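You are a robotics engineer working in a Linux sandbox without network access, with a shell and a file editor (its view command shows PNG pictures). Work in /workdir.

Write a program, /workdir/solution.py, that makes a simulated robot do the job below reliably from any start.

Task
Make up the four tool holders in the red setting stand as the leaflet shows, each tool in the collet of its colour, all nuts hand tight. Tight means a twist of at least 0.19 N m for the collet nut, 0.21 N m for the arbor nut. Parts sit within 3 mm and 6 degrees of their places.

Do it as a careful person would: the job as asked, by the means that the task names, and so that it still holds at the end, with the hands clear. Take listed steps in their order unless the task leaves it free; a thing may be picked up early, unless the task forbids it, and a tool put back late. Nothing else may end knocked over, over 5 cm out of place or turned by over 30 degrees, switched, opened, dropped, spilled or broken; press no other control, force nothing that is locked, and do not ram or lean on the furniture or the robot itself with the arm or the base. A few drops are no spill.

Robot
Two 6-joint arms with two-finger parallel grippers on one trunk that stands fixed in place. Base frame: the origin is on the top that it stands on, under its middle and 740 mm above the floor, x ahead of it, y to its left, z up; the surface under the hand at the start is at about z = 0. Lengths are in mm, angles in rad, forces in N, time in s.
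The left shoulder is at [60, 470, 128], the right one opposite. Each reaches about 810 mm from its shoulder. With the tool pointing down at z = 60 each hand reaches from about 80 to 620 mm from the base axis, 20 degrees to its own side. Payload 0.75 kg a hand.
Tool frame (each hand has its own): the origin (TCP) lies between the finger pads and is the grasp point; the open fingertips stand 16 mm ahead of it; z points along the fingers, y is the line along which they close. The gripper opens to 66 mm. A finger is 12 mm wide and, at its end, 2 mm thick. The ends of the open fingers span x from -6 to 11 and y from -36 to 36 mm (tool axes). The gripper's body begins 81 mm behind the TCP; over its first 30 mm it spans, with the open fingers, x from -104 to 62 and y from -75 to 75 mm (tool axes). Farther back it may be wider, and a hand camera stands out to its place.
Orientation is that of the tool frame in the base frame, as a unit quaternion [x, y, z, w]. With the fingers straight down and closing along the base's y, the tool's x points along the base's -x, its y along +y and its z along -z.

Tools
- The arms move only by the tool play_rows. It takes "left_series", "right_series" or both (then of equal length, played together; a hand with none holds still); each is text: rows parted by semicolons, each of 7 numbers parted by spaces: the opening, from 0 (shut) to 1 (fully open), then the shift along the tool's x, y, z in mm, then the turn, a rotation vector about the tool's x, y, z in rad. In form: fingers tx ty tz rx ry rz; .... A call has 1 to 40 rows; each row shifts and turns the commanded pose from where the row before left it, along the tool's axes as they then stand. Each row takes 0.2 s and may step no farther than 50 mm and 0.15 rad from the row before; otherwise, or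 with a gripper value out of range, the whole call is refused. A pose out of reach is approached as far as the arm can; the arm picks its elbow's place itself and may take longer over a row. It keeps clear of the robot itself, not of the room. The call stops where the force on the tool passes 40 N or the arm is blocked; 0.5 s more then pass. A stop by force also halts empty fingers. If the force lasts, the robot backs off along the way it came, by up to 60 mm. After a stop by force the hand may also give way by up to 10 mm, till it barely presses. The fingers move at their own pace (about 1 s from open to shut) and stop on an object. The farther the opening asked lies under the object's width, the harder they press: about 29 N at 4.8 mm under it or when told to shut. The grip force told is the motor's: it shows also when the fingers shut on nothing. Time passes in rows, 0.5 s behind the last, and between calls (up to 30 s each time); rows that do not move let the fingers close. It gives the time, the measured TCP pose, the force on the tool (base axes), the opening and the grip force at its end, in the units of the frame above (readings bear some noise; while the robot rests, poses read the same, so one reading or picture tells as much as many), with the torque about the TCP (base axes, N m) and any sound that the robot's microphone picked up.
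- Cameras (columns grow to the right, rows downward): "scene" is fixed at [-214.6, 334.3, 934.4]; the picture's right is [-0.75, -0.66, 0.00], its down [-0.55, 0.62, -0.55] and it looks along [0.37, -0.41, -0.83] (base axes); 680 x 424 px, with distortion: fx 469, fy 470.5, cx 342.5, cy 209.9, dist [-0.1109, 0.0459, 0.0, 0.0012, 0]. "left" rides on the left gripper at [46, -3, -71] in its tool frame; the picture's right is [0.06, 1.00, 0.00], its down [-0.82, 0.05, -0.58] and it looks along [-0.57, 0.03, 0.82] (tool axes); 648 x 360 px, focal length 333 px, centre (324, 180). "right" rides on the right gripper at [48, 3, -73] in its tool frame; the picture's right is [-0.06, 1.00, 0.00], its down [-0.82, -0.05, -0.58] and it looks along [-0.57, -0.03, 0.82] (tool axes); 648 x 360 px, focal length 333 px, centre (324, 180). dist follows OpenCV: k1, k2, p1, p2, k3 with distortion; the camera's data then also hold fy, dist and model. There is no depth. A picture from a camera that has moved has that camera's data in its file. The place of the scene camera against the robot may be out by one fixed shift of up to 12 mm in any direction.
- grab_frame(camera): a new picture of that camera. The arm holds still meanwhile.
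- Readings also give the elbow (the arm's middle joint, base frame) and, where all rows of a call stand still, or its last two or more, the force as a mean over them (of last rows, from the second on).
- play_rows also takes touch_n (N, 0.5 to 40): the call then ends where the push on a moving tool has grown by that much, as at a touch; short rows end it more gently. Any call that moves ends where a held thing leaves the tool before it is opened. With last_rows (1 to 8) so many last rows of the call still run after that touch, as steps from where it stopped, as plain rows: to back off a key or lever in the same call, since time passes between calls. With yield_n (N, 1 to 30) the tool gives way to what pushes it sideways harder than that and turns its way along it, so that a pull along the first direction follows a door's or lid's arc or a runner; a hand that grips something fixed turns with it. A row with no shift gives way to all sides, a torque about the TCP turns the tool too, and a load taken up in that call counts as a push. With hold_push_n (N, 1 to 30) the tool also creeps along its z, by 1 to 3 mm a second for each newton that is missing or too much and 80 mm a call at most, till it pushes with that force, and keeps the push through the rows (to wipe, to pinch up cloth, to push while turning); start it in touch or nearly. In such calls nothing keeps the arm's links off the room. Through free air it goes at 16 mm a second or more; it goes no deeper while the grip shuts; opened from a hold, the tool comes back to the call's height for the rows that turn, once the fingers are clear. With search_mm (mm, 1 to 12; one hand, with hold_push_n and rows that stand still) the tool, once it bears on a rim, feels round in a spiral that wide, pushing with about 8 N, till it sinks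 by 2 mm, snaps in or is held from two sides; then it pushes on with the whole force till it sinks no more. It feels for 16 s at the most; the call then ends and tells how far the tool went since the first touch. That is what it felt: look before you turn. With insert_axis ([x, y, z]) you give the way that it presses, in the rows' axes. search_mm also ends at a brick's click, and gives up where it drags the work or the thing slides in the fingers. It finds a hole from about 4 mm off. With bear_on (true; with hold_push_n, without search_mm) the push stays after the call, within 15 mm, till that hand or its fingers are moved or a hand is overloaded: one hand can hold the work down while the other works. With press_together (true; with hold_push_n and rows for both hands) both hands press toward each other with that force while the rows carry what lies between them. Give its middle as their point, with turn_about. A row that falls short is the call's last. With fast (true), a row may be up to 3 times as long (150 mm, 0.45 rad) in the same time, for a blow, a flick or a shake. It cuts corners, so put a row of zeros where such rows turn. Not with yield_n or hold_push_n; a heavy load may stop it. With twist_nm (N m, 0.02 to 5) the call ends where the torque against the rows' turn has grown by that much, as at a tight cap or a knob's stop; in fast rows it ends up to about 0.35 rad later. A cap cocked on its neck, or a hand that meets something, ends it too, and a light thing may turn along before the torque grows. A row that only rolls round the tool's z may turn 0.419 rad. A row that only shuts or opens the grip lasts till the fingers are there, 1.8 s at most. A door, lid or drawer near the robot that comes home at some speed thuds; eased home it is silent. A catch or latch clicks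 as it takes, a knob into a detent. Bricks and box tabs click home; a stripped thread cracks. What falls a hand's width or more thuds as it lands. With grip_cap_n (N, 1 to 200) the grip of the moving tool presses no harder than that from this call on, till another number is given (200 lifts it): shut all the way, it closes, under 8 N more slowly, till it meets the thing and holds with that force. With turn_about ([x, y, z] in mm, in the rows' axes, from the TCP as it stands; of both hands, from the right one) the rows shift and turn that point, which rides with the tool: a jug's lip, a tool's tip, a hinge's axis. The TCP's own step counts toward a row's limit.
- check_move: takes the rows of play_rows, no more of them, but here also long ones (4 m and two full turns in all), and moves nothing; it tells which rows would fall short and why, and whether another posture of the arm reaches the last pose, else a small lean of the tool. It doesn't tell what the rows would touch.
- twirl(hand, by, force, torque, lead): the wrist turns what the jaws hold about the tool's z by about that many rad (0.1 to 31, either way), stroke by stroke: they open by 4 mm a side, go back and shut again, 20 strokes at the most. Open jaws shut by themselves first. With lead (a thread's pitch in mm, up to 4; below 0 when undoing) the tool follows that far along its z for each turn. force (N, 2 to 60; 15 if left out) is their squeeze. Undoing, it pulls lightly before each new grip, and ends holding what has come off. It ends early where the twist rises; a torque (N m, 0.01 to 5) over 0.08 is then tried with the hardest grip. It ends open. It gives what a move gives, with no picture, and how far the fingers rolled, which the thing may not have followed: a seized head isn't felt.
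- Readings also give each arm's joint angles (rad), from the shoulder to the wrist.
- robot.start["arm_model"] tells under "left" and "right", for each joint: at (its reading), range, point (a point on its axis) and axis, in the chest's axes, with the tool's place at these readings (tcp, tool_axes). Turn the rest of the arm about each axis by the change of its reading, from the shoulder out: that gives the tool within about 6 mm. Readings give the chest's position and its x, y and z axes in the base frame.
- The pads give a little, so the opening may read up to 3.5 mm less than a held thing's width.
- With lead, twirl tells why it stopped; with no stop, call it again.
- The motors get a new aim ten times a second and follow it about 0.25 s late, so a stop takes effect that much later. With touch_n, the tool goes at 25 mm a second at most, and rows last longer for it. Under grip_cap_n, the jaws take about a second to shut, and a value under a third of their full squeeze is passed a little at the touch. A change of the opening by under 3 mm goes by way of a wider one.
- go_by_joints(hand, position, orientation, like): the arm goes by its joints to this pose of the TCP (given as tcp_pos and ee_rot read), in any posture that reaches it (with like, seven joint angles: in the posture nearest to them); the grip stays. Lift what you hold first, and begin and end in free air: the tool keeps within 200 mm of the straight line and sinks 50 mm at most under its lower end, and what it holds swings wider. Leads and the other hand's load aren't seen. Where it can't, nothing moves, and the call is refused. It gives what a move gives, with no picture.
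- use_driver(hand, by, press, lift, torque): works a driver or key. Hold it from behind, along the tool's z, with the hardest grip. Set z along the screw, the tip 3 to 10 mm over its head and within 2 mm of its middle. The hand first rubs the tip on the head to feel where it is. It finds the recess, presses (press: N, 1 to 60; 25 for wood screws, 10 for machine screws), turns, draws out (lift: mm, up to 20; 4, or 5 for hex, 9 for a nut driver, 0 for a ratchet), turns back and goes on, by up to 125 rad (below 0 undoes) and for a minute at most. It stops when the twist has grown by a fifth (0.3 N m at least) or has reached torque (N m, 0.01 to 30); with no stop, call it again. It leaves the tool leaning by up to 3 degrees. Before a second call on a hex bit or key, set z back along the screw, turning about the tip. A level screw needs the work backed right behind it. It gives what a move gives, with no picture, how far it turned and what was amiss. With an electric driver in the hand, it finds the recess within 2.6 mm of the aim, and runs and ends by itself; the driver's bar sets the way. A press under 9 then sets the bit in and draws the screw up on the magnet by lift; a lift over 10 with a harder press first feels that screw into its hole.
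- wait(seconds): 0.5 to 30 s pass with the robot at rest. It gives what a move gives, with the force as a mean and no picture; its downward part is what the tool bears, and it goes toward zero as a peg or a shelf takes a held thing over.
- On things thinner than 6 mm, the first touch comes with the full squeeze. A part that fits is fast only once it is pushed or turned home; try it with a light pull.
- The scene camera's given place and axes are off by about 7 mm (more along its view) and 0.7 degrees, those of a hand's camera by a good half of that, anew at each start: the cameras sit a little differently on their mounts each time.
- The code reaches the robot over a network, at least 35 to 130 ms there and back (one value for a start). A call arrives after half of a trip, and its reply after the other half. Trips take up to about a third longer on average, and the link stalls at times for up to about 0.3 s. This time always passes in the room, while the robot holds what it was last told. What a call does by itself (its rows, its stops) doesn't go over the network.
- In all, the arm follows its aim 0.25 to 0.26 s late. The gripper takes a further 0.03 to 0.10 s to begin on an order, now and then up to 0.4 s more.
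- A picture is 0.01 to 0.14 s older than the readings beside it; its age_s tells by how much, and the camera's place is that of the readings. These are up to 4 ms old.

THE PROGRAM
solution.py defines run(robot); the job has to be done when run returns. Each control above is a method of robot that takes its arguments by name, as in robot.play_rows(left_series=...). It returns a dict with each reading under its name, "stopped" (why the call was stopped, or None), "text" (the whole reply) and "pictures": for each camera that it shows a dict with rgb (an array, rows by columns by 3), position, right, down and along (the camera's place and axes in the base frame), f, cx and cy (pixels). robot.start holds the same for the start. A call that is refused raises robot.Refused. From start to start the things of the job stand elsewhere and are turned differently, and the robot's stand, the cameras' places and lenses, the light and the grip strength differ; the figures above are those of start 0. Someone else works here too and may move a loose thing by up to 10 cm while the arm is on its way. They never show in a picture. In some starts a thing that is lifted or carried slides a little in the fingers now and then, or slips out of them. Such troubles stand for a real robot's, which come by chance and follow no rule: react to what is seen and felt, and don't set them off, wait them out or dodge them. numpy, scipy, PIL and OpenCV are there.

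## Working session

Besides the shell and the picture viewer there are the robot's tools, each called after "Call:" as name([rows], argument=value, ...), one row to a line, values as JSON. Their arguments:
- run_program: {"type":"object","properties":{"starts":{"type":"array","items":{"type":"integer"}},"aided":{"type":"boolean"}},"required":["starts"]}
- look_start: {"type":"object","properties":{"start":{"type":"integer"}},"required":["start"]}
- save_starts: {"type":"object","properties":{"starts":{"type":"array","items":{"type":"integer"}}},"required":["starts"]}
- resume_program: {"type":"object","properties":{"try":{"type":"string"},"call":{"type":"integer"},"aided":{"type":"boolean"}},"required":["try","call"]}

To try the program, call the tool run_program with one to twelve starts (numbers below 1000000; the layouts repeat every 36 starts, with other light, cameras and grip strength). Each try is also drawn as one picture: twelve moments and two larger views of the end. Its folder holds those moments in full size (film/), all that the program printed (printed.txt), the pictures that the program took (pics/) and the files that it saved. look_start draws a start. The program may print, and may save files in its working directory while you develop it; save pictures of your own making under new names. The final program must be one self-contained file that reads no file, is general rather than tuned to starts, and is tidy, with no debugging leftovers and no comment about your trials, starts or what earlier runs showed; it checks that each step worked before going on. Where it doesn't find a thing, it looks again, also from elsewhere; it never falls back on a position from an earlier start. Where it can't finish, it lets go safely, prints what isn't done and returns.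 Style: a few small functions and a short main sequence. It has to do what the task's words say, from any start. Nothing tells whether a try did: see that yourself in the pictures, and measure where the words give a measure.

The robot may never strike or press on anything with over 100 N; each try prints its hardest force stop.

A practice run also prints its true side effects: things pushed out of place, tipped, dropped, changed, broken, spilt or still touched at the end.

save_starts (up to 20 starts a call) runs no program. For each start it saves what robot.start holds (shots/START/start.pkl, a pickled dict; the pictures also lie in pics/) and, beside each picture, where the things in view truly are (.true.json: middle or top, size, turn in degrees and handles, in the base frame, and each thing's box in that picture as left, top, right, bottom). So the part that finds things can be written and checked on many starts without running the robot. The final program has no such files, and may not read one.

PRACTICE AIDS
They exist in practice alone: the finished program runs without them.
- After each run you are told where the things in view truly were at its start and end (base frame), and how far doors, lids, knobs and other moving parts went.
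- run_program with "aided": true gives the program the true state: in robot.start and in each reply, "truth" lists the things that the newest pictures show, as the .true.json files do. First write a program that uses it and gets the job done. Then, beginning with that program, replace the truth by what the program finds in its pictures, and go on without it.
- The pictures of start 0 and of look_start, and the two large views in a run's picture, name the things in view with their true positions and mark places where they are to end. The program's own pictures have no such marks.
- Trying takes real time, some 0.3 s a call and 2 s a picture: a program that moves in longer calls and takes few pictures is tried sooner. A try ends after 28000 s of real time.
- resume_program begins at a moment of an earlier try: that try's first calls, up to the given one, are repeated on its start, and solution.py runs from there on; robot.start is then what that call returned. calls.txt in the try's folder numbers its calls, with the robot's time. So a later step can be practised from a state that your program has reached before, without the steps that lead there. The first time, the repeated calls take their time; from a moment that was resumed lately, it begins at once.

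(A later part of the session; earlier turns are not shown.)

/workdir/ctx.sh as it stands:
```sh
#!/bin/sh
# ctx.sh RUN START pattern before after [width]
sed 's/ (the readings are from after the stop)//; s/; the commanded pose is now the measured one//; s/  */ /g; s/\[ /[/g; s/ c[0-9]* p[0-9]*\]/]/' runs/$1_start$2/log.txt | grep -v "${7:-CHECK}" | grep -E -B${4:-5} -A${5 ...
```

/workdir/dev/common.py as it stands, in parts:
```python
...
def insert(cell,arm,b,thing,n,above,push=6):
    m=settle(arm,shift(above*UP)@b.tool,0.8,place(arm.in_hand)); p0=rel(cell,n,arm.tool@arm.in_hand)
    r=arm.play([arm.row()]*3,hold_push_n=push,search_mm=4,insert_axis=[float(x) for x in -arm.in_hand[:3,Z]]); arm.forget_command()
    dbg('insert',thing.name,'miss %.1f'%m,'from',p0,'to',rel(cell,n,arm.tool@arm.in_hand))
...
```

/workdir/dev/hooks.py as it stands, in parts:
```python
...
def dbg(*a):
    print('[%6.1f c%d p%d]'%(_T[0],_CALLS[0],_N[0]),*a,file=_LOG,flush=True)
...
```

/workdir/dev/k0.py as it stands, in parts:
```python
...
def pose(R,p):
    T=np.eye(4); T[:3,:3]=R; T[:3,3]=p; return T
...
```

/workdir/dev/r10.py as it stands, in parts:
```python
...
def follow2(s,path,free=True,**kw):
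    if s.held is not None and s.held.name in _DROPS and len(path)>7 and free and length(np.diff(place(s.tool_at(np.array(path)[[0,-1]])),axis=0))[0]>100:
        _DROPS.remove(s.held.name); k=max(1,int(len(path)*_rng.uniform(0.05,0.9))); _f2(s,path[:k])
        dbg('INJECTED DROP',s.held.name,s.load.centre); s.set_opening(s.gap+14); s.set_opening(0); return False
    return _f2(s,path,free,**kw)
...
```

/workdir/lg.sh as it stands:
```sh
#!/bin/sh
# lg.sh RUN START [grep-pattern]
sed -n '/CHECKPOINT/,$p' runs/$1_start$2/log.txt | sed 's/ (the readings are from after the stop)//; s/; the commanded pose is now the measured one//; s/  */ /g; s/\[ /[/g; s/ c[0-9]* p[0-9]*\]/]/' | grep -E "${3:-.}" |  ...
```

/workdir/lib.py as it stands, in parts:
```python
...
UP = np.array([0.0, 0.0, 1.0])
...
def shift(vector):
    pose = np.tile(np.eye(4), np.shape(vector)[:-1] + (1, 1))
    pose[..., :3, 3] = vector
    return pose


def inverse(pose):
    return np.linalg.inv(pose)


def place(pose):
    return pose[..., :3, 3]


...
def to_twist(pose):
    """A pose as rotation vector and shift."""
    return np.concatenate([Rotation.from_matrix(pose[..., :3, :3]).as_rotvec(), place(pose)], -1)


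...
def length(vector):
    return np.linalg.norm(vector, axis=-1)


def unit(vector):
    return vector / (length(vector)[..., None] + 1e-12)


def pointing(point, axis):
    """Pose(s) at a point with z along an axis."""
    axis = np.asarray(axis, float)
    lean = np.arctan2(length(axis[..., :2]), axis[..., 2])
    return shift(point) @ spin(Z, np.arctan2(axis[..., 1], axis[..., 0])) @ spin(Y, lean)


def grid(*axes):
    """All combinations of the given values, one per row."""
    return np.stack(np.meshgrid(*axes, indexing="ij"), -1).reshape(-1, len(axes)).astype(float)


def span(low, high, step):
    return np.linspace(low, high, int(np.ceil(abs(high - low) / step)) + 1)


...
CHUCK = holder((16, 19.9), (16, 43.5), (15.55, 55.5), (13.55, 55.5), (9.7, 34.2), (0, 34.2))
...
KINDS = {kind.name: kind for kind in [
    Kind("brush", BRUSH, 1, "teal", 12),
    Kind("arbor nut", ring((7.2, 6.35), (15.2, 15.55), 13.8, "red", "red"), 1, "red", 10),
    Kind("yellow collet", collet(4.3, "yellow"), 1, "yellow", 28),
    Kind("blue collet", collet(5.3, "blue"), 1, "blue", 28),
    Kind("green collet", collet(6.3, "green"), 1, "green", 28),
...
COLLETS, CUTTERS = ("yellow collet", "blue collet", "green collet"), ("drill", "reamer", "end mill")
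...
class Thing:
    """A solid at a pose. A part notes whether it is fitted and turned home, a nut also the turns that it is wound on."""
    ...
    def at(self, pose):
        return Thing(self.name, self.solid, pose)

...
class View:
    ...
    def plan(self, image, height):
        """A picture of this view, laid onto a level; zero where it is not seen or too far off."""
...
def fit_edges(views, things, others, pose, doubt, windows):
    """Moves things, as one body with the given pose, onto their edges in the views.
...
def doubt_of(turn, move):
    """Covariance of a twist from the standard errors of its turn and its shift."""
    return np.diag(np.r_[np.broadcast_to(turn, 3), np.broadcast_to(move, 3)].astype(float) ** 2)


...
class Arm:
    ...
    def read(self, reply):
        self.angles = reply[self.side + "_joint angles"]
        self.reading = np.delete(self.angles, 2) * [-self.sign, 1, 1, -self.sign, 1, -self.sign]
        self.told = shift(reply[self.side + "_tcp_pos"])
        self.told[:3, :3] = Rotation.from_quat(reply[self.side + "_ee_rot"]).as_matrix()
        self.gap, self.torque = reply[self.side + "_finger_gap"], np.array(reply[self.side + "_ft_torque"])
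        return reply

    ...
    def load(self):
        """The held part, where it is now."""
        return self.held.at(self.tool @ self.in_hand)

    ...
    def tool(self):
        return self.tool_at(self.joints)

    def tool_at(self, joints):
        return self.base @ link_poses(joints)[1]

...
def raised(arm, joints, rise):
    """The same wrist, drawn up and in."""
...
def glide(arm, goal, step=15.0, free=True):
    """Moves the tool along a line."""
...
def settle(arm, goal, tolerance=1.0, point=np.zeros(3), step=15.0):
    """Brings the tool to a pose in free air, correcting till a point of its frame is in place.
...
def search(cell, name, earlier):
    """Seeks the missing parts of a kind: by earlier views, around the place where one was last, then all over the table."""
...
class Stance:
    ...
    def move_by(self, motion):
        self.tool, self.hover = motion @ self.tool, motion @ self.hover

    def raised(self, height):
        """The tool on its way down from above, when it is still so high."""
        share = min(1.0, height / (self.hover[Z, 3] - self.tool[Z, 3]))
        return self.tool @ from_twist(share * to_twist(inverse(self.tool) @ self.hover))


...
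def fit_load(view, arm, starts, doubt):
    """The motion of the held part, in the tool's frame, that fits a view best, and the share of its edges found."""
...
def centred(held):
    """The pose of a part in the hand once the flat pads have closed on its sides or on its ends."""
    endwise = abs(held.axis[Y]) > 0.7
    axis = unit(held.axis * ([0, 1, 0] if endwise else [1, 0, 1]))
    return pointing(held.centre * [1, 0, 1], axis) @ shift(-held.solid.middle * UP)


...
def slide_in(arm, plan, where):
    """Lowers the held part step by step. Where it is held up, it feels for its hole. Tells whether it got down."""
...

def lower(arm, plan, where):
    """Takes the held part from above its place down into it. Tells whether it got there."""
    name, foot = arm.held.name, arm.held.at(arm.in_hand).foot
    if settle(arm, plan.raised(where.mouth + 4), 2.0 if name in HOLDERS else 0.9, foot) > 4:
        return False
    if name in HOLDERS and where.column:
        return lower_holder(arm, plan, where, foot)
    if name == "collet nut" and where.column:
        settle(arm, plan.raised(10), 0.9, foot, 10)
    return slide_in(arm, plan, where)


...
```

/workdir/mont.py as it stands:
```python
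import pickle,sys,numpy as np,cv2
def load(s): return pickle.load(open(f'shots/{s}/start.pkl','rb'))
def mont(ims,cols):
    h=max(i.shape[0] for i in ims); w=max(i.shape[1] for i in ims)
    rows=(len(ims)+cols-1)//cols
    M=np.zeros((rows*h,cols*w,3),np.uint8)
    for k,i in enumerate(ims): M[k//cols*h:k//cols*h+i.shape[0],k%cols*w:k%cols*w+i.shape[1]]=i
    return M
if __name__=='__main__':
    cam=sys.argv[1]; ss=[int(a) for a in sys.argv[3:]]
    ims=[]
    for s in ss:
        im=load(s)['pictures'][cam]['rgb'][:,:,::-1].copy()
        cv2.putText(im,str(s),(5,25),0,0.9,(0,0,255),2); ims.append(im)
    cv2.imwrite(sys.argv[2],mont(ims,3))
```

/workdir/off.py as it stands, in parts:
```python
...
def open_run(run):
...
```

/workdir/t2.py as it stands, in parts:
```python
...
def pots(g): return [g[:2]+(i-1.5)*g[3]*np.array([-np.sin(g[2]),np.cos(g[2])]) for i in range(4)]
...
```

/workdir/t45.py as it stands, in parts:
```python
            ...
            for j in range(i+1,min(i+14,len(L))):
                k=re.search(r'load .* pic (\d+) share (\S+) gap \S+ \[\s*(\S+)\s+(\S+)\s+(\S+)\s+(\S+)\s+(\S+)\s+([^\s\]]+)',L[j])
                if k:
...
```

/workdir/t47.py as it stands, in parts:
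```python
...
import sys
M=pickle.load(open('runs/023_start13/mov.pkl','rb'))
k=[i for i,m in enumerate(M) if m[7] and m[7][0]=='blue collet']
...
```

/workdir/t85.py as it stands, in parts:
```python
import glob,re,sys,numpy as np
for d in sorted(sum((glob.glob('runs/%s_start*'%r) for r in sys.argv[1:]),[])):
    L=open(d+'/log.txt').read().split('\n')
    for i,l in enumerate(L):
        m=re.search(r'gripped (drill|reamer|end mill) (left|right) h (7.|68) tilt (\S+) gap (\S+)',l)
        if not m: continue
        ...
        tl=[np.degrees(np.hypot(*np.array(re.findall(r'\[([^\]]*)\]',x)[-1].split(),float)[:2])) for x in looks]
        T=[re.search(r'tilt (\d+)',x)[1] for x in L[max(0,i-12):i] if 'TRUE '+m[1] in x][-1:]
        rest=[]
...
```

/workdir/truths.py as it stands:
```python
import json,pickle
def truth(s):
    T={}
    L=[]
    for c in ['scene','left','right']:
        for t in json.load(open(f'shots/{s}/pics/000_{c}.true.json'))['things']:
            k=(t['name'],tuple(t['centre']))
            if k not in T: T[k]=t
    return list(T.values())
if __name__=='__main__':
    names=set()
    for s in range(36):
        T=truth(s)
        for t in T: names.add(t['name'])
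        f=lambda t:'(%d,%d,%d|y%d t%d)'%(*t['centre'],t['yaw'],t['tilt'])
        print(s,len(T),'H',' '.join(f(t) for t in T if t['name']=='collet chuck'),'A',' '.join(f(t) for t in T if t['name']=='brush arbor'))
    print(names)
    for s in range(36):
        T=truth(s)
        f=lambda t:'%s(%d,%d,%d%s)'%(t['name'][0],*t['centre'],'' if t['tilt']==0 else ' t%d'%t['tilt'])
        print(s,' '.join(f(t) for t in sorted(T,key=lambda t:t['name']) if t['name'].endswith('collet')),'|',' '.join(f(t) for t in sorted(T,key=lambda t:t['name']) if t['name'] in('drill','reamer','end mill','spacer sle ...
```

```bash
cd /workdir && cat off.py && cat t36.py | head -30 && ls runs | tail -32 | tr '\n' ' ' && df -h . | tail -1
```

```text
import pickle,glob,re,os,time
from lib import *
from mont import load,mont
from truths import truth
np.set_printoptions(suppress=True,precision=2,linewidth=200)
def open_run(run):
    s=int(run.split('start')[1]); d='runs/'+run
    class R: start=load(s%36)
    cell=Cell(R); err,st,sg,greys=pickle.load(open(d+'/cal.pkl','rb')); views=[]; cell.set_stand(st)
    arms={a.side:a for a in cell.arms}
    P=[pickle.load(open(f,'rb')) for f in sorted(glob.glob(d+'/v/*.pkl'))]
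    for p in P: a=arms[p['side']]; a.built_mount,a.built_shoulder=p['built_mount'],p['shoulder']
    for a,e,g in zip(cell.arms,err,greys): a.set_errors(e); a.lens.grey=g
    cell.sightings=[(arms[x[0]],)+tuple(x[1:]) for x in sg]
    for i,p in enumerate(P):
        v=View(arms[p['side']],cv2.imread(d+'/v/%03d.png'%i)[...,::-1].copy(),p['reading'],p['gap']); v.n=i; v.info=p; views.append(v)
    return cell,views
NM={'collet chuck':'chuck','brush arbor':'arbor','spacer sleeve':'spacer','deburring brush':'brush','brush washer':'washer'}
def true_thing(t):
    so=KINDS[NM.get(t['name'],t['name'])].solid; a,b=np.radians([t['yaw'],t['tilt']]); ax=np.array([np.cos(a)*np.sin(b),np.sin(a)*np.sin(b),np.cos(b)])
    return Thing(NM.get(t['name'],t['name']),so,pointing(np.array(t['centre'])-so.middle*ax,ax))
def true_things(s): return [true_thing(t) for t in truth(s) if NM.get(t['name'],t['name']) in KINDS]
def draw(view,things,others=(),im=None,col=(0,255,0)):
    im=view.rgb[...,::-1].copy() if im is None else im
    for t in things:
        p,_,_=visible_edges(view,[t],[o for o in others if o is not t])
        for u in view.project(p): im[int(round(u[1])),int(round(u[0]))]=col
    return im
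def crop(view,im,thing,size=200,R=None):
    c=view.project(thing.centre); r=(R or thing.solid.bound*1.25)*332.6/length(thing.centre-view.eye); k=size/2/r
    return cv2.warpAffine(im,np.array([[k,0,size/2-k*c[0]],[0,k,size/2-k*c[1]]]),(size,size),flags=cv2.INTER_CUBIC)
from off import *
import lib,sys
lib.dbg=lambda *a:None
def prep(run):
    cell,views=open_run(run)
    n=int(re.search(r' p(\d+)\] CHECKPOINT',open('runs/%s/log.txt'%run).read())[1]) if run>'012' else len(views)
    views=[v for v in views[:n] if v.gap>60]; note_fixtures(cell,views); return cell,views
if __name__=='__main__':
  for run in sys.argv[1:]:
    cell,views=prep(run); T=[t for t in true_things(int(run.split('start')[1])%36) if t.name in HOLDERS]
    for name in HOLDERS:
        F=candidates(cell,views,KINDS[name])
        def lab(t):
            d=min([(length(t.centre-o.centre),i) for i,o in enumerate(T)]); o=T[d[1]]; return '%s%d:%.0f'%(o.name[0],d[1],d[0]) if d[0]<40 else 'x'
        print(run,name,*['%.2f(%s)'%(m,lab(t)) for t,m in F[:7]])
def cached(run):
    f='tmp/fix_%s.pkl'%run
    cell,views=open_run(run)
    m=re.search(r' p(\d+)\] CHECKPOINT',open('runs/%s/log.txt'%run).read()); n=int(m[1]) if m and run>'012' else len(views)
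    sv=[v for v in views[:n] if v.gap>60]
    if not os.path.exists(f):
        note_fixtures(cell,sv); pickle.dump((cell.board,cell.slabs,[t.pose for t in cell.sockets],[t.pose for t in cell.rack_pots]),open(f,'wb'))
    cell.board,cell.slabs,a,b=pickle.load(open(f,'rb')); cell.sockets=[Thing("socket",socket(6),p) for p in a]; cell.rack_pots=[Thing('rack',RACK_POT,p) for p in b]; cell.surveyed=True
    return cell,sv,views
026_start19 026_start9 027_start20 027_start21 027_start22 027_start23 027_start24 027_start25 027_start26 027_start27 027_start28 027_start29 028_start21 028_start25 028_start28 028_start29 028_start30 028_start31 028_start32 028_start33 028_start34 028_start35 029_start28 029_start30 029_start31 029_start36 029_start37 029_start38 029_start39 029_start40 029_start41 029_start42 /dev/vda        252G  7.6G   74G  10% /
```

```bash
cd /workdir && cat > t86.py <<'E'
from off import *
import lib,sys,collections
lib.dbg=lambda *a:None
R=collections.defaultdict(list)
for d in sorted(sum((glob.glob('runs/%s_start*'%r) for r in sys.argv[1:]),[])):
    run=d[5:]
    if not os.path.exists(d+'/mov.pkl'): continue
    L=open(d+'/log.txt').read().split('\n'); jobs=[]
    for i,l in enumerate(L):
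        m=re.search(r'gripped (drill|reamer|end mill) (left|right) h (7.|68) tilt (\S+)',l)
        if not m: continue
        pics=[];felt=0;ok=0
        for x in L[i+1:i+60]:
            if '] load' in x: pics.append(int(re.search(r'pic (\d+)',x)[1]))
            if 'felt' in x: felt=1
            if 'not in' in x or 'TROUBLE' in x: break
            if 'let go' in x: ok=1;break
        if ok and len(pics)==2: jobs.append((m[1],int(m[4]),pics,felt))
    if not jobs: continue
    cell,views=open_run(run); mov=pickle.load(open(d+'/mov.pkl','rb'))
    for name,tilt,pics,felt in jobs:
        v0,v1=views[pics[0]],views[pics[1]]; arm=v1.arm
        k=[i for i,m in enumerate(mov) if m[0]==arm.side and np.abs(m[1]-v1.reading).max()<2e-3 and m[7]]
        k0=[i for i,m in enumerate(mov) if m[0]==arm.side and np.abs(m[4]-v0.reading).max()<2e-3 and m[7]]
        if not k or not k0: continue
        k=k[0]
        while mov[k+1][7]: k+=1
        end=arm.tool_at(mov[k][4]+arm.offsets); start=arm.tool_at(mov[k0[0]][1]+arm.offsets)
        ih=v0.info['held'][1]; arm.held=Thing(name,KINDS[name].solid,None)
        pot=min(cell.pots,key=lambda p:length((place(p.pose)-place(end@ih))[:2]))
        if length((place(pot.pose)-place(end@ih))[:2])>10: continue
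        cn=COLLETS[cell.pots.index(pot)] if cell.pots.index(pot)<3 else None
        col=[pot,Thing('chuck',CHUCK,pot.pose@shift(84*UP)),Thing(cn,KINDS[cn].solid,pot.pose@shift(118*UP))]
        was=arm.held.at(start@ih); g=place(was.pose)+(place(start)[Z]-place(was.pose)[Z])*was.axis
        up=centred(arm.held.at(inverse(start)@pointing(g,UP)@shift(-length(g-place(was.pose))*UP)))
        out=[]
        for lab,ih0,sw in (('A',ih,0.005),('B',up,0.005),('C',up,0.015),('D',up,0.04)):
            arm.in_hand=ih0
            for v in (v0,v1):
                mo,sh=fit_load(v,arm,np.zeros((1,6)),doubt_of([0.01,sw,0.01],[2,0.5,2]))
                if sh>0.25: arm.in_hand=mo@arm.in_hand
            tp=fit_edges([v1],col,[arm.held.at(v1.tool@arm.in_hand)],pot.pose@shift(118*UP),doubt_of(0.002,[2,2,1]),(10,6,3,2))[0]
            b=arm.held.at(end@arm.in_hand); e=(place(b.pose)+17*b.axis-place(tp))*[1,1,0]; ex=unit(np.cross(end[:3,Y],UP))
            R[lab,tilt].append((e@ex,e@end[:3,Y],felt)); out.append('%s %5.1f %5.1f'%(lab,e@ex,e@end[:3,Y]))
        print(run[1:],name[:5],tilt,'felt'*felt,*out,'sh %.2f'%sh,file=open('tmp/t86.txt','a'))
for k in sorted(R,key=lambda k:k[::-1]):
    a=np.array(R[k]); print(k,len(a),'mean',a[:,:2].mean(0),'rms',np.sqrt((a[:,:2]**2).mean(0)))
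E
rm -f tmp/t86.txt; cat src/[a-z]_*.py > lib.py; time python t86.py 027 028 029
```

```text
('A', -60) 2 mean [-1.12  0.99] rms [1.2  0.99]
('B', -60) 2 mean [-2.06  1.45] rms [2.66 1.5 ]
('C', -60) 2 mean [-2.09  1.45] rms [2.73 1.51]
('D', -60) 2 mean [-2.37  1.37] rms [2.93 1.43]
('A', -48) 9 mean [-0.49 -0.44] rms [1.44 1.12]
('B', -48) 9 mean [ 0.6  -0.46] rms [2.56 1.04]
('C', -48) 9 mean [ 0.51 -0.44] rms [2.54 1.07]
('D', -48) 9 mean [ 0.32 -0.45] rms [2.61 1.14]
('A', -36) 8 mean [-0.88 -0.2 ] rms [1.54 0.54]
('B', -36) 8 mean [-1.18 -0.21] rms [2.41 0.54]
('C', -36) 8 mean [-1.09 -0.21] rms [2.18 0.54]
('D', -36) 8 mean [-1.29 -0.21] rms [2.61 0.54]
('A', 0) 34 mean [-0.06 -0.13] rms [0.81 0.63]
('B', 0) 34 mean [-0.05 -0.13] rms [0.88 0.63]
('C', 0) 34 mean [ 0.09 -0.13] rms [0.84 0.62]
('D', 0) 34 mean [ 0.04 -0.13] rms [0.83 0.62]
('A', 12) 5 mean [0.01 0.3 ] rms [0.55 0.66]
('B', 12) 5 mean [-0.   0.3] rms [0.59 0.67]
('C', 12) 5 mean [0.01 0.29] rms [0.61 0.67]
('D', 12) 5 mean [0.12 0.27] rms [0.75 0.63]
('A', 24) 17 mean [ 0.44 -0.09] rms [0.94 0.87]
('B', 24) 17 mean [ 0.56 -0.1 ] rms [1.28 0.84]
('C', 24) 17 mean [ 0.45 -0.09] rms [0.95 0.85]
('D', 24) 17 mean [ 0.47 -0.08] rms [1.06 0.86]
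real	1m7.716s
user	1m3.324s
sys	0m2.710s
```

```bash
cd /workdir && grep felt tmp/t86.txt | cut -c1-60; for s in "028 21 reamer" "028 32 end.mill" "029 28 drill" "029 30 drill" "029 41 end.mill" "029 42 drill"; do set -- $s; echo "== $s"; ./ctx.sh $1 $2 "gripped $3" 0 22 150 | grep -v "look\|SEAT\|DONE\|PLAN" | sed -n 3,17p; done
```

```text
27_start23 drill -48 felt A   2.3  -0.1 B   2.3  -0.1 C   2.
28_start21 reame 24 felt A  -0.8   0.9 B  -0.7   0.9 C  -0.8
28_start32 end m 24 felt A   1.4   0.6 B   1.5   0.5 C   1.9
28_start35 end m -36 felt A  -3.4  -0.7 B  -3.5  -0.7 C  -3.
29_start28 drill 24 felt A   0.9   0.4 B   0.0   0.4 C   0.0
29_start30 drill 24 felt A   1.5   0.7 B   0.3   0.7 C   0.4
29_start36 drill -48 felt A  -2.9  -2.3 B  -2.2  -2.0 C  -2.
29_start41 reame -36 felt A  -1.7   0.1 B  -5.5   0.1 C  -4.
29_start41 end m 12 felt A  -0.2   0.9 B  -0.2   0.9 C  -0.1
29_start42 drill -60 felt A  -1.6   1.0 B  -3.7   1.9 C  -3.
== 028 21 reamer
[1030.4] believed [455.66 -218.15 114.38] tilt 0.5
[1030.4] TRUE reamer [453.0, -223.0, 115.0] yaw -90.0 tilt 1 [65.0, 165.0]
[1033.6] load reamer pic 136 share 0.78 gap 8.6 [-0.18 -0. 0.08 0.09 -0.1 -0.19]
[1033.6] believed [293.71 77.3 213.27] tilt 0.3
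[1033.6] TRUE reamer [293.0, 74.0, 214.0] yaw -52.0 tilt 1 [164.0, 264.0]
[1033.6] target share 0.00 [0. 0. 0.]
[1036.6] settle 3 [0.3 0.46 -0.39]
[1037.9] slid to 27 [-2.68 0.62 31.85]
[1039.2] slid to 22 [-1.14 -0.35 28.02]
[1058.3] CALL play_rows ['hold_push_n', 'search_mm', 'insert_axis'] stopped None | the right tool went since the first touch: [1.0, 3.8, -1.4] F[-2.1,
[1058.3] felt in [2.34 5.79 -2.3 ]
[1058.3] put at [2.38 5.77 -2.3 ]
[1058.3] TRUE reamer [296.0, 75.0, 168.0] yaw -49.0 tilt 2 [118.0, 218.0]
[1060.3] let go [-1.63 4.64 -12.12]
[1066.4] TRUE reamer [295.0, 72.0, 168.0] yaw -49.0 tilt 0 [118.0, 218.0]
== 028 32 end.mill
[826.9] believed [356.77 -270.09 105.51] tilt 0.5
[826.9] TRUE end mill [368.0, -266.0, 105.0] yaw -105.0 tilt 1 [64.0, 147.0]
[830.5] load end mill pic 111 share 0.68 gap 10.5 [0.2 0. -0.09 0.14 0.17 -0.36]
[830.5] believed [284.06 85.07 206.36] tilt 0.2
[830.5] TRUE end mill [294.0, 88.0, 207.0] yaw -68.0 tilt 1 [165.0, 248.0]
[830.5] target share 0.50 [-0.34 0.84 0.12]
[834.5] settle 4 [-0.15 -0.04 0.22]
[835.9] slid to 28 [-0.24 1.55 32.12]
[837.2] slid to 22 [0.07 1.76 31.31]
[841.6] CALL play_rows ['hold_push_n', 'search_mm', 'insert_axis'] stopped stopped in row 3 (right hand): it sank and bears again, or is held from two
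[841.6] felt in [0.74 3.54 -0.24]
[841.6] put at [0.35 4.39 -0.12]
[841.6] TRUE end mill [296.0, 90.0, 160.0] yaw -69.0 tilt 2 [118.0, 202.0]
[843.6] let go [0.84 2.4 -0.83]
[848.4] TRUE end mill [295.0, 88.0, 160.0] yaw -69.0 tilt 0 [118.0, 201.0]
== 029 28 drill
[1172.0] believed [440.59 -490.22 112.43] tilt 0.9
[1172.0] TRUE drill [449.0, -488.0, 112.0] yaw -88.0 tilt 0 [64.0, 159.0]
[1176.6] load drill pic 168 share 0.82 gap 6.3 [0. -0. -0. -0.1 0. 0.43]
[1176.6] believed [234.4 62.1 213.65] tilt 0.3
[1176.6] TRUE drill [242.0, 62.0, 215.0] yaw -6.0 tilt 1 [168.0, 263.0]
[1176.6] target share 0.00 [0. 0. 0.]
[1180.7] settle 5 [-0.33 0.49 1.1 ]
[1181.9] slid to 29 [-0.16 -1.55 32.22]
[1183.1] slid to 22 [-0.06 1.44 32.43]
[1188.0] CALL play_rows ['hold_push_n', 'search_mm', 'insert_axis'] stopped stopped in row 3 (right hand): it sank and bears again, or is held from tw
[1188.0] felt in [1.11 3.43 -2.84]
[1188.0] put at [1.08 3.44 -2.84]
[1188.0] TRUE drill [247.0, 58.0, 166.0] yaw -3.0 tilt 1 [118.0, 213.0]
[1189.9] let go [1.65 1.99 -1.21]
[1193.9] TRUE drill [246.0, 58.0, 166.0] yaw -2.0 tilt 0 [118.0, 213.0]
== 029 30 drill
[790.0] believed [449.24 -466.79 110.37] tilt 2.2
[790.0] TRUE drill [450.0, -468.0, 111.0] yaw -90.0 tilt 0 [63.0, 159.0]
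[794.5] load drill pic 104 share 0.78 gap 6.5 [-0.07 -0.01 0.03 -0.11 0.06 0.4 ]
[794.5] believed [294.5 59.25 213. ] tilt 0.1
[794.5] TRUE drill [293.0, 59.0, 213.0] yaw -22.0 tilt 2 [166.0, 261.0]
[794.5] target share 0.00 [0. 0. 0.]
[797.2] settle 3 [-0.19 0.01 -0.06]
[798.4] slid to 28 [0.03 1.71 32.53]
[818.2] CALL play_rows ['hold_push_n', 'search_mm', 'insert_axis'] stopped None | the right tool went since the first touch: [0.8, 3.1, -2.3] F[1.9, 2
[818.2] felt in [2.49 6.37 -1.86]
[818.2] put at [2.49 6.37 -1.86]
[818.2] TRUE drill [295.0, 61.0, 166.0] yaw -12.0 tilt 4 [118.0, 213.0]
[821.2] let go [1.42 2.25 -1.56]
[825.5] TRUE drill [295.0, 58.0, 166.0] yaw -12.0 tilt 0 [118.0, 213.0]
[829.2] TRUE reamer [453.0, -323.0, 58.0] yaw -90.0 tilt 0 [8.0, 108.0]
== 029 41 end.mill
[794.7] believed [402.65 -241.69 104.95] tilt 0.2
[794.7] TRUE end mill [402.0, -243.0, 106.0] yaw -91.0 tilt 1 [64.0, 147.0]
[797.8] load end mill pic 106 share 0.62 gap 11.1 [0.11 -0. -0.03 -0.09 0.1 0.28]
[797.8] believed [245.29 38.42 204.94] tilt 0.3
[797.8] TRUE end mill [246.0, 37.0, 207.0] yaw -61.0 tilt 1 [165.0, 249.0]
[797.8] target share 0.53 [-0.94 1.01 0.13]
[799.9] settle 2 [-0.17 -0.35 0.72]
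[801.1] slid to 29 [-0.83 1.04 29.78]
[802.4] slid to 20 [-0.77 0.43 28.41]
[806.2] CALL play_rows ['hold_push_n', 'search_mm', 'insert_axis'] stopped stopped in row 3 (right hand): it sank and bears again, or is held from two
[806.2] felt in [-0.07 0.91 -3.04]
[806.2] put at [-1.02 1.93 -2.91]
[806.2] TRUE end mill [244.0, 37.0, 160.0] yaw -62.0 tilt 1 [118.0, 201.0]
[808.0] let go [-0.62 0.22 -2.94]
[812.0] TRUE end mill [244.0, 37.0, 160.0] yaw -62.0 tilt 0 [118.0, 201.0]
== 029 42 drill
[1416.3] believed [429.19 -344.39 109.97] tilt 1.5
[1416.3] TRUE drill [433.0, -350.0, 110.0] yaw -92.0 tilt 1 [63.0, 158.0]
[1430.2] load drill pic 226 share 0.22 gap 4.3 [-0.06 -0. -0.1 0.26 0.06 0.17]
[1430.2] believed [233.75 207.75 214.83] tilt 0.3
[1430.2] TRUE drill [244.0, 205.0, 216.0] yaw -173.0 tilt 1 [169.0, 264.0]
[1430.2] target share 0.39 [0.39 0.31 -0. ]
[1433.7] settle 4 [-0.11 -0.1 -1.31]
[1434.9] slid to 26 [1.78 1. 31.84]
[1445.8] CALL play_rows ['hold_push_n', 'search_mm', 'insert_axis'] stopped stopped in row 3 (right hand): it sank and bears again, or is held from tw
[1445.8] felt in [-1.22 2.18 -2.9 ]
[1445.8] put at [-0.79 2.5 -2.91]
[1445.8] TRUE drill [245.0, 205.0, 166.0] yaw -174.0 tilt 4 [118.0, 213.0]
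[1447.5] let go [-1.82 -1.76 -3.55]
[1452.5] TRUE drill [245.0, 207.0, 166.0] yaw -174.0 tilt 0 [118.0, 213.0]
[1455.8] TRUE reamer [436.0, -206.0, 58.0] yaw -92.0 tilt 0 [8.0, 108.0]
```

```bash
cd /workdir && cat > t87.py <<'E'
from off import *
import lib,sys,collections
lib.dbg=lambda *a:None
for d in sorted(sum((glob.glob('runs/%s_start*'%r) for r in sys.argv[1:]),[])):
    run=d[5:]; L=open(d+'/log.txt').read().split('\n'); jobs=[]
    for i,l in enumerate(L):
        m=re.search(r'gripped (drill|reamer|end mill) (left|right) h (\S+) tilt (\S+)',l)
        if m: g=m[3]+'/'+m[4]
        m=re.search(r'load (drill|reamer|end mill) pic (\d+) share (\S+)',l)
        if m and 'TRUE' in L[i+2]: jobs.append((m[1],int(m[2]),g,int(re.search(r'tilt (\d+)',L[i+2])[1])))
    if not jobs: continue
    cell,views=open_run(run)
    for name,pic,g,true in jobs:
        v=views[pic]; arm=v.arm; arm.held=Thing(name,KINDS[name].solid,None); arm.in_hand=v.info['held'][1]
        tilt=lambda mo: np.degrees(np.arccos((v.tool@mo@arm.in_hand)[2,2]))
        m0,s0=fit_load(v,arm,np.zeros((1,6)),doubt_of([0.01,0.005,0.01],[2,0.5,2]))
        m1,s1=fit_load(v,arm,grid([0],span(-0.6,0.6,0.1),[0],[0],[0],[0]),doubt_of([0.01,0.05,0.01],[1,0.5,1]))
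        print(run[1:3]+'_'+run[9:],pic,name[:5],g,'true',true,'now %.1f (%.2f) wide %.1f (%.2f) sw %.0f'%(tilt(m0),s0,tilt(m1),s1,57*to_twist(m1)[1]),'OFF'*int(abs(tilt(m0)-true)>3.5),'WIDEOFF'*int(abs(tilt(m1)-true)>3.5),flush=True)
E
time python t87.py 027 028 029 > tmp/t87.txt; wc -l tmp/t87.txt; grep OFF tmp/t87.txt
```

```text
193 tmp/t87.txt
27_20 97 drill 74/-36 true 1 now 0.7 (0.00) wide 15.1 (0.61) sw 15  WIDEOFF
27_21 151 drill 74/-48 true 0 now 0.3 (0.71) wide 3.5 (0.73) sw -4  WIDEOFF
27_22 97 drill 74/-48 true 4 now 0.5 (0.58) wide 5.2 (0.58) sw -5 OFF 
27_22 98 drill 74/-48 true 9 now 0.8 (0.62) wide 2.0 (0.68) sw -2 OFF WIDEOFF
27_22 99 drill 74/-48 true 9 now 0.2 (0.63) wide 0.5 (0.66) sw -1 OFF WIDEOFF
27_22 100 drill 74/-48 true 52 now 0.3 (0.19) wide 4.9 (0.40) sw -5 OFF WIDEOFF
27_23 100 drill 74/-48 true 1 now 0.5 (0.65) wide 4.9 (0.75) sw -5  WIDEOFF
27_24 110 drill 74/24 true 8 now 0.7 (0.62) wide 5.0 (0.70) sw 5 OFF 
27_24 111 drill 74/24 true 10 now 0.2 (0.49) wide 26.9 (0.45) sw -27 OFF WIDEOFF
27_24 112 drill 74/24 true 14 now 0.2 (0.53) wide 6.7 (0.55) sw 6 OFF WIDEOFF
27_24 113 drill 74/24 true 38 now 0.1 (0.44) wide 4.1 (0.47) sw -4 OFF WIDEOFF
27_24 129 drill 62/90 true 90 now 90.3 (0.69) wide 94.6 (0.74) sw 4  WIDEOFF
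27_24 130 drill 62/90 true 0 now 0.5 (0.62) wide 6.1 (0.70) sw 6  WIDEOFF
27_29 258 end m 68/0 true 1 now 0.1 (0.49) wide 34.7 (0.63) sw -35  WIDEOFF
28_29 101 end m 68/0 true 1 now 0.5 (0.62) wide 35.6 (0.69) sw -36  WIDEOFF
28_34 111 end m 68/24 true 1 now 2.8 (0.28) wide 13.5 (0.34) sw 11  WIDEOFF
28_35 97 drill 74/-36 true 1 now 0.2 (0.42) wide 6.3 (0.51) sw -6  WIDEOFF
28_35 116 end m 68/-36 true 1 now 0.7 (0.00) wide 4.8 (0.29) sw -4  WIDEOFF
28_35 117 end m 68/-36 true 3 now 0.2 (0.00) wide 11.2 (0.45) sw 11  WIDEOFF
29_31 113 drill 74/-36 true 0 now 2.3 (0.00) wide 24.5 (0.15) sw 22  WIDEOFF
29_31 114 drill 74/-36 true 1 now 1.1 (0.00) wide 5.7 (0.48) sw -7  WIDEOFF
29_31 115 drill 74/-36 true 7 now 0.3 (0.00) wide 5.8 (0.50) sw -6 OFF 
29_31 116 drill 74/-36 true 16 now 0.3 (0.00) wide 13.5 (0.42) sw -13 OFF 
29_31 125 drill 62/-75 true 105 now 113.7 (0.38) wide 108.2 (0.43) sw 6 OFF 
29_31 126 drill 62/-75 true 27 now 0.4 (0.27) wide 28.6 (0.45) sw 28 OFF 
29_31 139 drill 62/90 true 90 now 85.1 (0.58) wide 96.4 (0.59) sw 11 OFF WIDEOFF
29_31 140 drill 62/90 true 5 now 0.5 (0.61) wide 5.5 (0.64) sw 6 OFF 
29_38 99 reame 76/-36 true 2 now 0.1 (0.00) wide 6.3 (0.85) sw 6  WIDEOFF
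29_39 122 drill 74/-36 true 0 now 0.4 (0.14) wide 23.9 (0.25) sw 24  WIDEOFF
29_39 123 drill 74/-36 true 1 now 0.1 (0.11) wide 5.4 (0.51) sw -5  WIDEOFF
29_39 131 reame 76/-48 true 2 now 0.5 (0.38) wide 21.9 (0.78) sw 22  WIDEOFF
29_39 132 reame 76/-48 true 2 now 0.4 (0.23) wide 21.5 (0.45) sw 22  WIDEOFF
29_42 225 drill 74/-60 true 1 now 1.5 (0.09) wide 7.0 (0.34) sw -6  WIDEOFF
29_42 226 drill 74/-60 true 1 now 0.2 (0.22) wide 5.7 (0.41) sw 6  WIDEOFF
29_42 230 reame 76/-36 true 2 now 0.6 (0.00) wide 5.7 (0.49) sw -6  WIDEOFF
29_42 231 reame 76/-36 true 1 now 0.3 (0.00) wide 5.0 (0.55) sw -5  WIDEOFF
real	1m25.844s
user	1m22.089s
sys	0m2.198s
```

```bash
cd /workdir && cp -r src tmp/src_029 && cat > tmp/e76.py <<'E'
import sys; sys.path.insert(0,'.'); from ed import *
sub('j','''def lower(arm, plan, where):
    """Takes the held part from above its place down into it. Tells whether it got there."""
    name, foot = arm.held.name, arm.held.at(arm.in_hand).foot
''','''def peck(arm, plan, where, foot):
    """Tries a cutter on its hole at spots around the aim. It is lifted in between, since rubbing would swing it in the fingers."""
    ahead = unit(np.cross(plan.tool[:3, Y], UP))
    for out, aside in ((0, 0), (1.7, 0), (-1.7, 0), (0, 1.5), (0, -1.5), (3.2, 0), (-3.2, 0)):
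        aim = shift(out * ahead + aside * plan.tool[:3, Y])
        settle(arm, aim @ plan.raised(where.mouth + 3), 0.9, foot)
        glide(arm, aim @ plan.raised(where.mouth - 10), 3, free=False)
        dbg("peck", out, aside, place(arm.load.pose) - place(plan.tool @ arm.in_hand))
        if place(arm.load.pose)[Z] < place(where.pose)[Z] + where.mouth - 5.5:
            plan.move_by(aim)
            return True
    return False


def lower(arm, plan, where):
    """Takes the held part from above its place down into it. Tells whether it got there."""
    name, foot = arm.held.name, arm.held.at(arm.in_hand).foot
    if name in CUTTERS and where.column:
        return peck(arm, plan, where, foot) and slide_in(arm, plan, where)
''')
E
python tmp/e76.py; grep -h "slid to" runs/029_start3[679]/log.txt | head -0; for s in 36 37 39; do ./lg.sh 029 $s "gripped (drill|reamer|end)|slid to 2[789] " 100 | grep -A1 "gripped" | grep slid; done
```

```text
[706.6] slid to 29 [-0.45 4. 38.29]
[791.9] slid to 27 [-0.17 0.28 26.86]
[816.8] slid to 27 [-0.75 1.04 29.98]
[850.3] slid to 27 [-1.05 -0.82 24.3 ]
[845.6] slid to 27 [0.36 0.06 24.42]
[877.9] slid to 27 [-1.06 -0.5 26.98]
[926.2] slid to 28 [-0.55 0.31 24.69]
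[974.4] slid to 28 [1.26 1.25 30.56]
```

```bash
cd /workdir && ./ctx.sh 029 36 "gripped drill" 0 18 170 | head -20; python - <<'E'
import sys; sys.path.insert(0,'.'); from ed import *
sub('j','plan.raised(where.mouth - 10), 3','plan.raised(where.mouth - 12), 3')
sub('j','+ where.mouth - 5.5','+ where.mouth - 6.5')
E
```

```text
[687.0] gripped drill right h 74 tilt -48 gap 5.9
[688.9] load drill pic 80 share 0.71 gap 5.9 [-0.05 0. -0.06 0.47 0.04 0.36]
[688.9] believed [413. -369.72 110.52] tilt 1.2
[688.9] TRUE drill [416.0, -368.0, 111.0] yaw -82.0 tilt 1 [63.0, 158.0]
[702.4] load drill pic 81 share 0.56 gap 5.9 [-0.03 0.01 -0.03 -0.09 -0.02 -0.06]
[702.4] believed [290.74 159.84 209.61] tilt 0.2
[702.4] TRUE drill [295.0, 161.0, 205.0] yaw -179.0 tilt 1 [157.0, 253.0]
[702.4] target share 0.63 [-0.65 -0.03 -0.06]
[705.3] settle 3 [-0.23 0.24 1.2 ]
[706.6] slid to 29 [-0.45 4. 38.29]
[717.2] CALL play_rows ['hold_push_n', 'search_mm', 'insert_axis'] stopped stopped in row 3 (right hand): it sank and bears again, or is held from two sides | the right t
[717.2] felt in [-0.04 -0.05 3.58]
[717.2] put at [-0.69 -0.09 3.52]
[717.2] TRUE drill [293.0, 157.0, 166.0] yaw -180.0 tilt 2 [118.0, 213.0]
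[719.0] let go [0.43 -1.49 4.46]
[725.8] look drill pic [82] match 0.31 [-0.16 -0.28 2.48] at [290.59 156.55 120.48] [0. 0. 1.]
[725.8] TRUE drill [295.0, 158.0, 166.0] yaw 176.0 tilt 0 [118.0, 213.0]
[725.8] SEAT drill [-0.24 -0.35 2.48] tilt 0.1
[725.8] DONE drill 0
```

```bash
cd /workdir && python - <<'E'
import sys; sys.path.insert(0,'.'); from ed import *
sub('j','plan.raised(where.mouth + 3), 0.9, foot','plan.raised(where.mouth + 5), 0.9, foot')
E
sed -n 258,275p src/h_parts.py; sed -n 1,8p src/i_plan.py; cat t82.py
```

```text
                follow_up(cell, [view], name, 2 * ABSENT, tried)
                if not cell.missing(name):
                    return
        if views and cell.missing(name):
            follow_up(cell, views, name, ABSENT / 2, tried)


def seek_missing(cell, needed=None, earlier=()):
    """Searches once for each kind of part that is missing, and up to three times for the one that is needed now."""
    for name in list(KINDS) * 2:
        while cell.missing(name) and cell.searches[name] < (3 if name == needed and not cell.loose([name]) else 1):
            cell.searches[name] += 1
            dbg("SEARCH", name)
            search(cell, name, earlier)


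# ---------------------------------------------------------------- planning a move

class Grip:
    """A way to hold a part: at a height of its axis, with the tool tilted from that axis and drawn back by some depth."""

    def __init__(self, height, width, tilt, depth, cost, about=Y):
        self.height, self.width, self.tilt, self.cost = height, width, tilt, cost
        self.in_hand = shift([1.2, 0, depth]) @ spin(about, np.pi + tilt) @ shift(-height * UP)
# follow-up benchmark: best true and best false match of the close views, without and with polishing
from t36 import *
import multiprocessing as mp, glob
def work(run):
    cell,sv,views=cached(run); out=[]
    for l in open('runs/%s/log.txt'%run):
        m=re.search(r' p(\d+)\] follow up (.*) \d\.\d\d \[(.*)\]',l)
        if not m or int(m[1])+2>len(views): continue
        n,name,pt=int(m[1]),m[2],np.array(m[3].split(),float); V=views[n:n+2]
        T={str(t['centre']):t for v in V for t in v.info['truth'] or [] if NM.get(t['name'],t['name']) in KINDS}.values()
        own=[t for t in T if NM.get(t['name'],t['name'])==name and length((np.array(t['centre'])-pt)[:2])<60 and t['centre'][2]<70 ]
        cell.things=[true_thing(t) for t in T if t not in own and t['tilt']<5]
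        rows=[]
        P=lib.polished
        for mode in (0,1):
            lib.polished=P if mode else lambda v,t,o:(t,0)
            C=[(t,m) for t,m in candidates(cell,V,KINDS[name],ANY_WAY,pt) if not overlap(t,cell.around())]
            good=lambda t:any(length(np.array(o['centre'])-t.centre)<15 and min(abs(np.degrees(np.arccos(t.axis[2]))-x) for x in [o['tilt']]+[180-o['tilt']]*(name in EITHER_WAY_UP+CUTTERS))<10 for o in own)
            rows+=[max([m for t,m in C if good(t)],default=0),max([m for t,m in C if not good(t)],default=0)]
        out.append((run,n,name,bool(own),*rows))
    return out
if __name__=='__main__':
    R=sum(mp.Pool(2).map(work,[d[5:] for d in sorted(glob.glob('runs/029_start*'))+['runs/028_start%d'%s for s in (21,25,34,35)] if '40' not in d],1),[])
    pickle.dump(R,open('tmp/follow2.pkl','wb'))
    for r in R:
        if r[3] and (r[4]<0.3 or r[7]>r[6]) or not r[3] and r[7]>0.15: print(r[0][1:],r[1],r[2],r[3],'old %.2f/%.2f new %.2f/%.2f'%r[4:])
    print(len(R),sum(r[3] for r in R))
```

```bash
cd /workdir && sed -n 226,258p src/h_parts.py; python - <<'E'
import pickle
R=pickle.load(open('tmp/follow2.pkl','rb'))
for r in R:
    if r[3] and (r[6]<0.25 or r[7]>r[6]) or not r[3] and r[7]>0.2: print(r[0][1:],r[1],r[2],r[3],'old %.2f/%.2f new %.2f/%.2f'%r[4:])
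print(len(R),sum(r[3] for r in R))
E
```

```text
        near = [view for view in views if length(view.eye - thing.centre) < 330]
        near = best_views(near, cell.heights([thing]), thing) if near else []
        if near and fitted(near, thing, cell.around([thing]), resting_doubt(thing), NEAR_WINDOWS)[1] < ABSENT:
            dbg("gone", thing.name, thing.centre)
            cell.forget(thing, thing.centre)


def follow_up(cell, views, name, least, tried):
    """Takes a closer look at what resembles a missing part in the views, unless it was tried before."""
    forget_gone(cell, views[-3:])
    for thing, match in candidates(cell, views, KINDS[name], FALLEN)[:4]:
        if cell.missing(name) and match >= least and all(length((thing.mark - point)[:2]) > 30 for point in tried):
            dbg("follow up", name, "%.2f" % match, thing.mark)
            tried.append(thing.mark)
            with suppress(Trouble):
                close = [look_at(cell, cell.arms, thing, 0.8)]
                close.append(look_at(cell, cell.arms, thing, 1.0, close))
                forget_gone(cell, close)
                recognise(cell, close, HOLDERS if name in HOLDERS else [name], ANY_WAY, thing.mark)


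def search(cell, name, earlier):
    """Seeks the missing parts of a kind: by earlier views, around the place where one was last, then all over the table."""
    tried, last = [], cell.last_seen.get(name, place(cell.stand if name in HOLDERS + COLLETS else cell.board))
    if earlier:
        follow_up(cell, earlier, name, ABSENT, tried)
    for radius in (130, 280, 1500):
        points, views = TABLE_POINTS[length((TABLE_POINTS - last)[:, :2]) < radius], []
        worth = (cell.heights().top(points) < points[:, Z] + 30).astype(float)
        for arm in sorted(cell.arms, key=lambda arm: length(place(arm.base) - last)):
            for view in sweep(cell, arm, points, worth, 0.08 * len(points) ** 0.7, 400) if cell.missing(name) else ():
                views.append(view)
                follow_up(cell, [view], name, 2 * ABSENT, tried)
29_start31 130 drill True old 0.39/0.40 new 0.39/0.40
29_start42 97 chuck False old 0.00/0.22 new 0.00/0.22
28_start21 54 chuck True old 0.00/0.14 new 0.00/0.14
28_start25 126 drill True old 0.00/0.34 new 0.00/0.34
71 54
```

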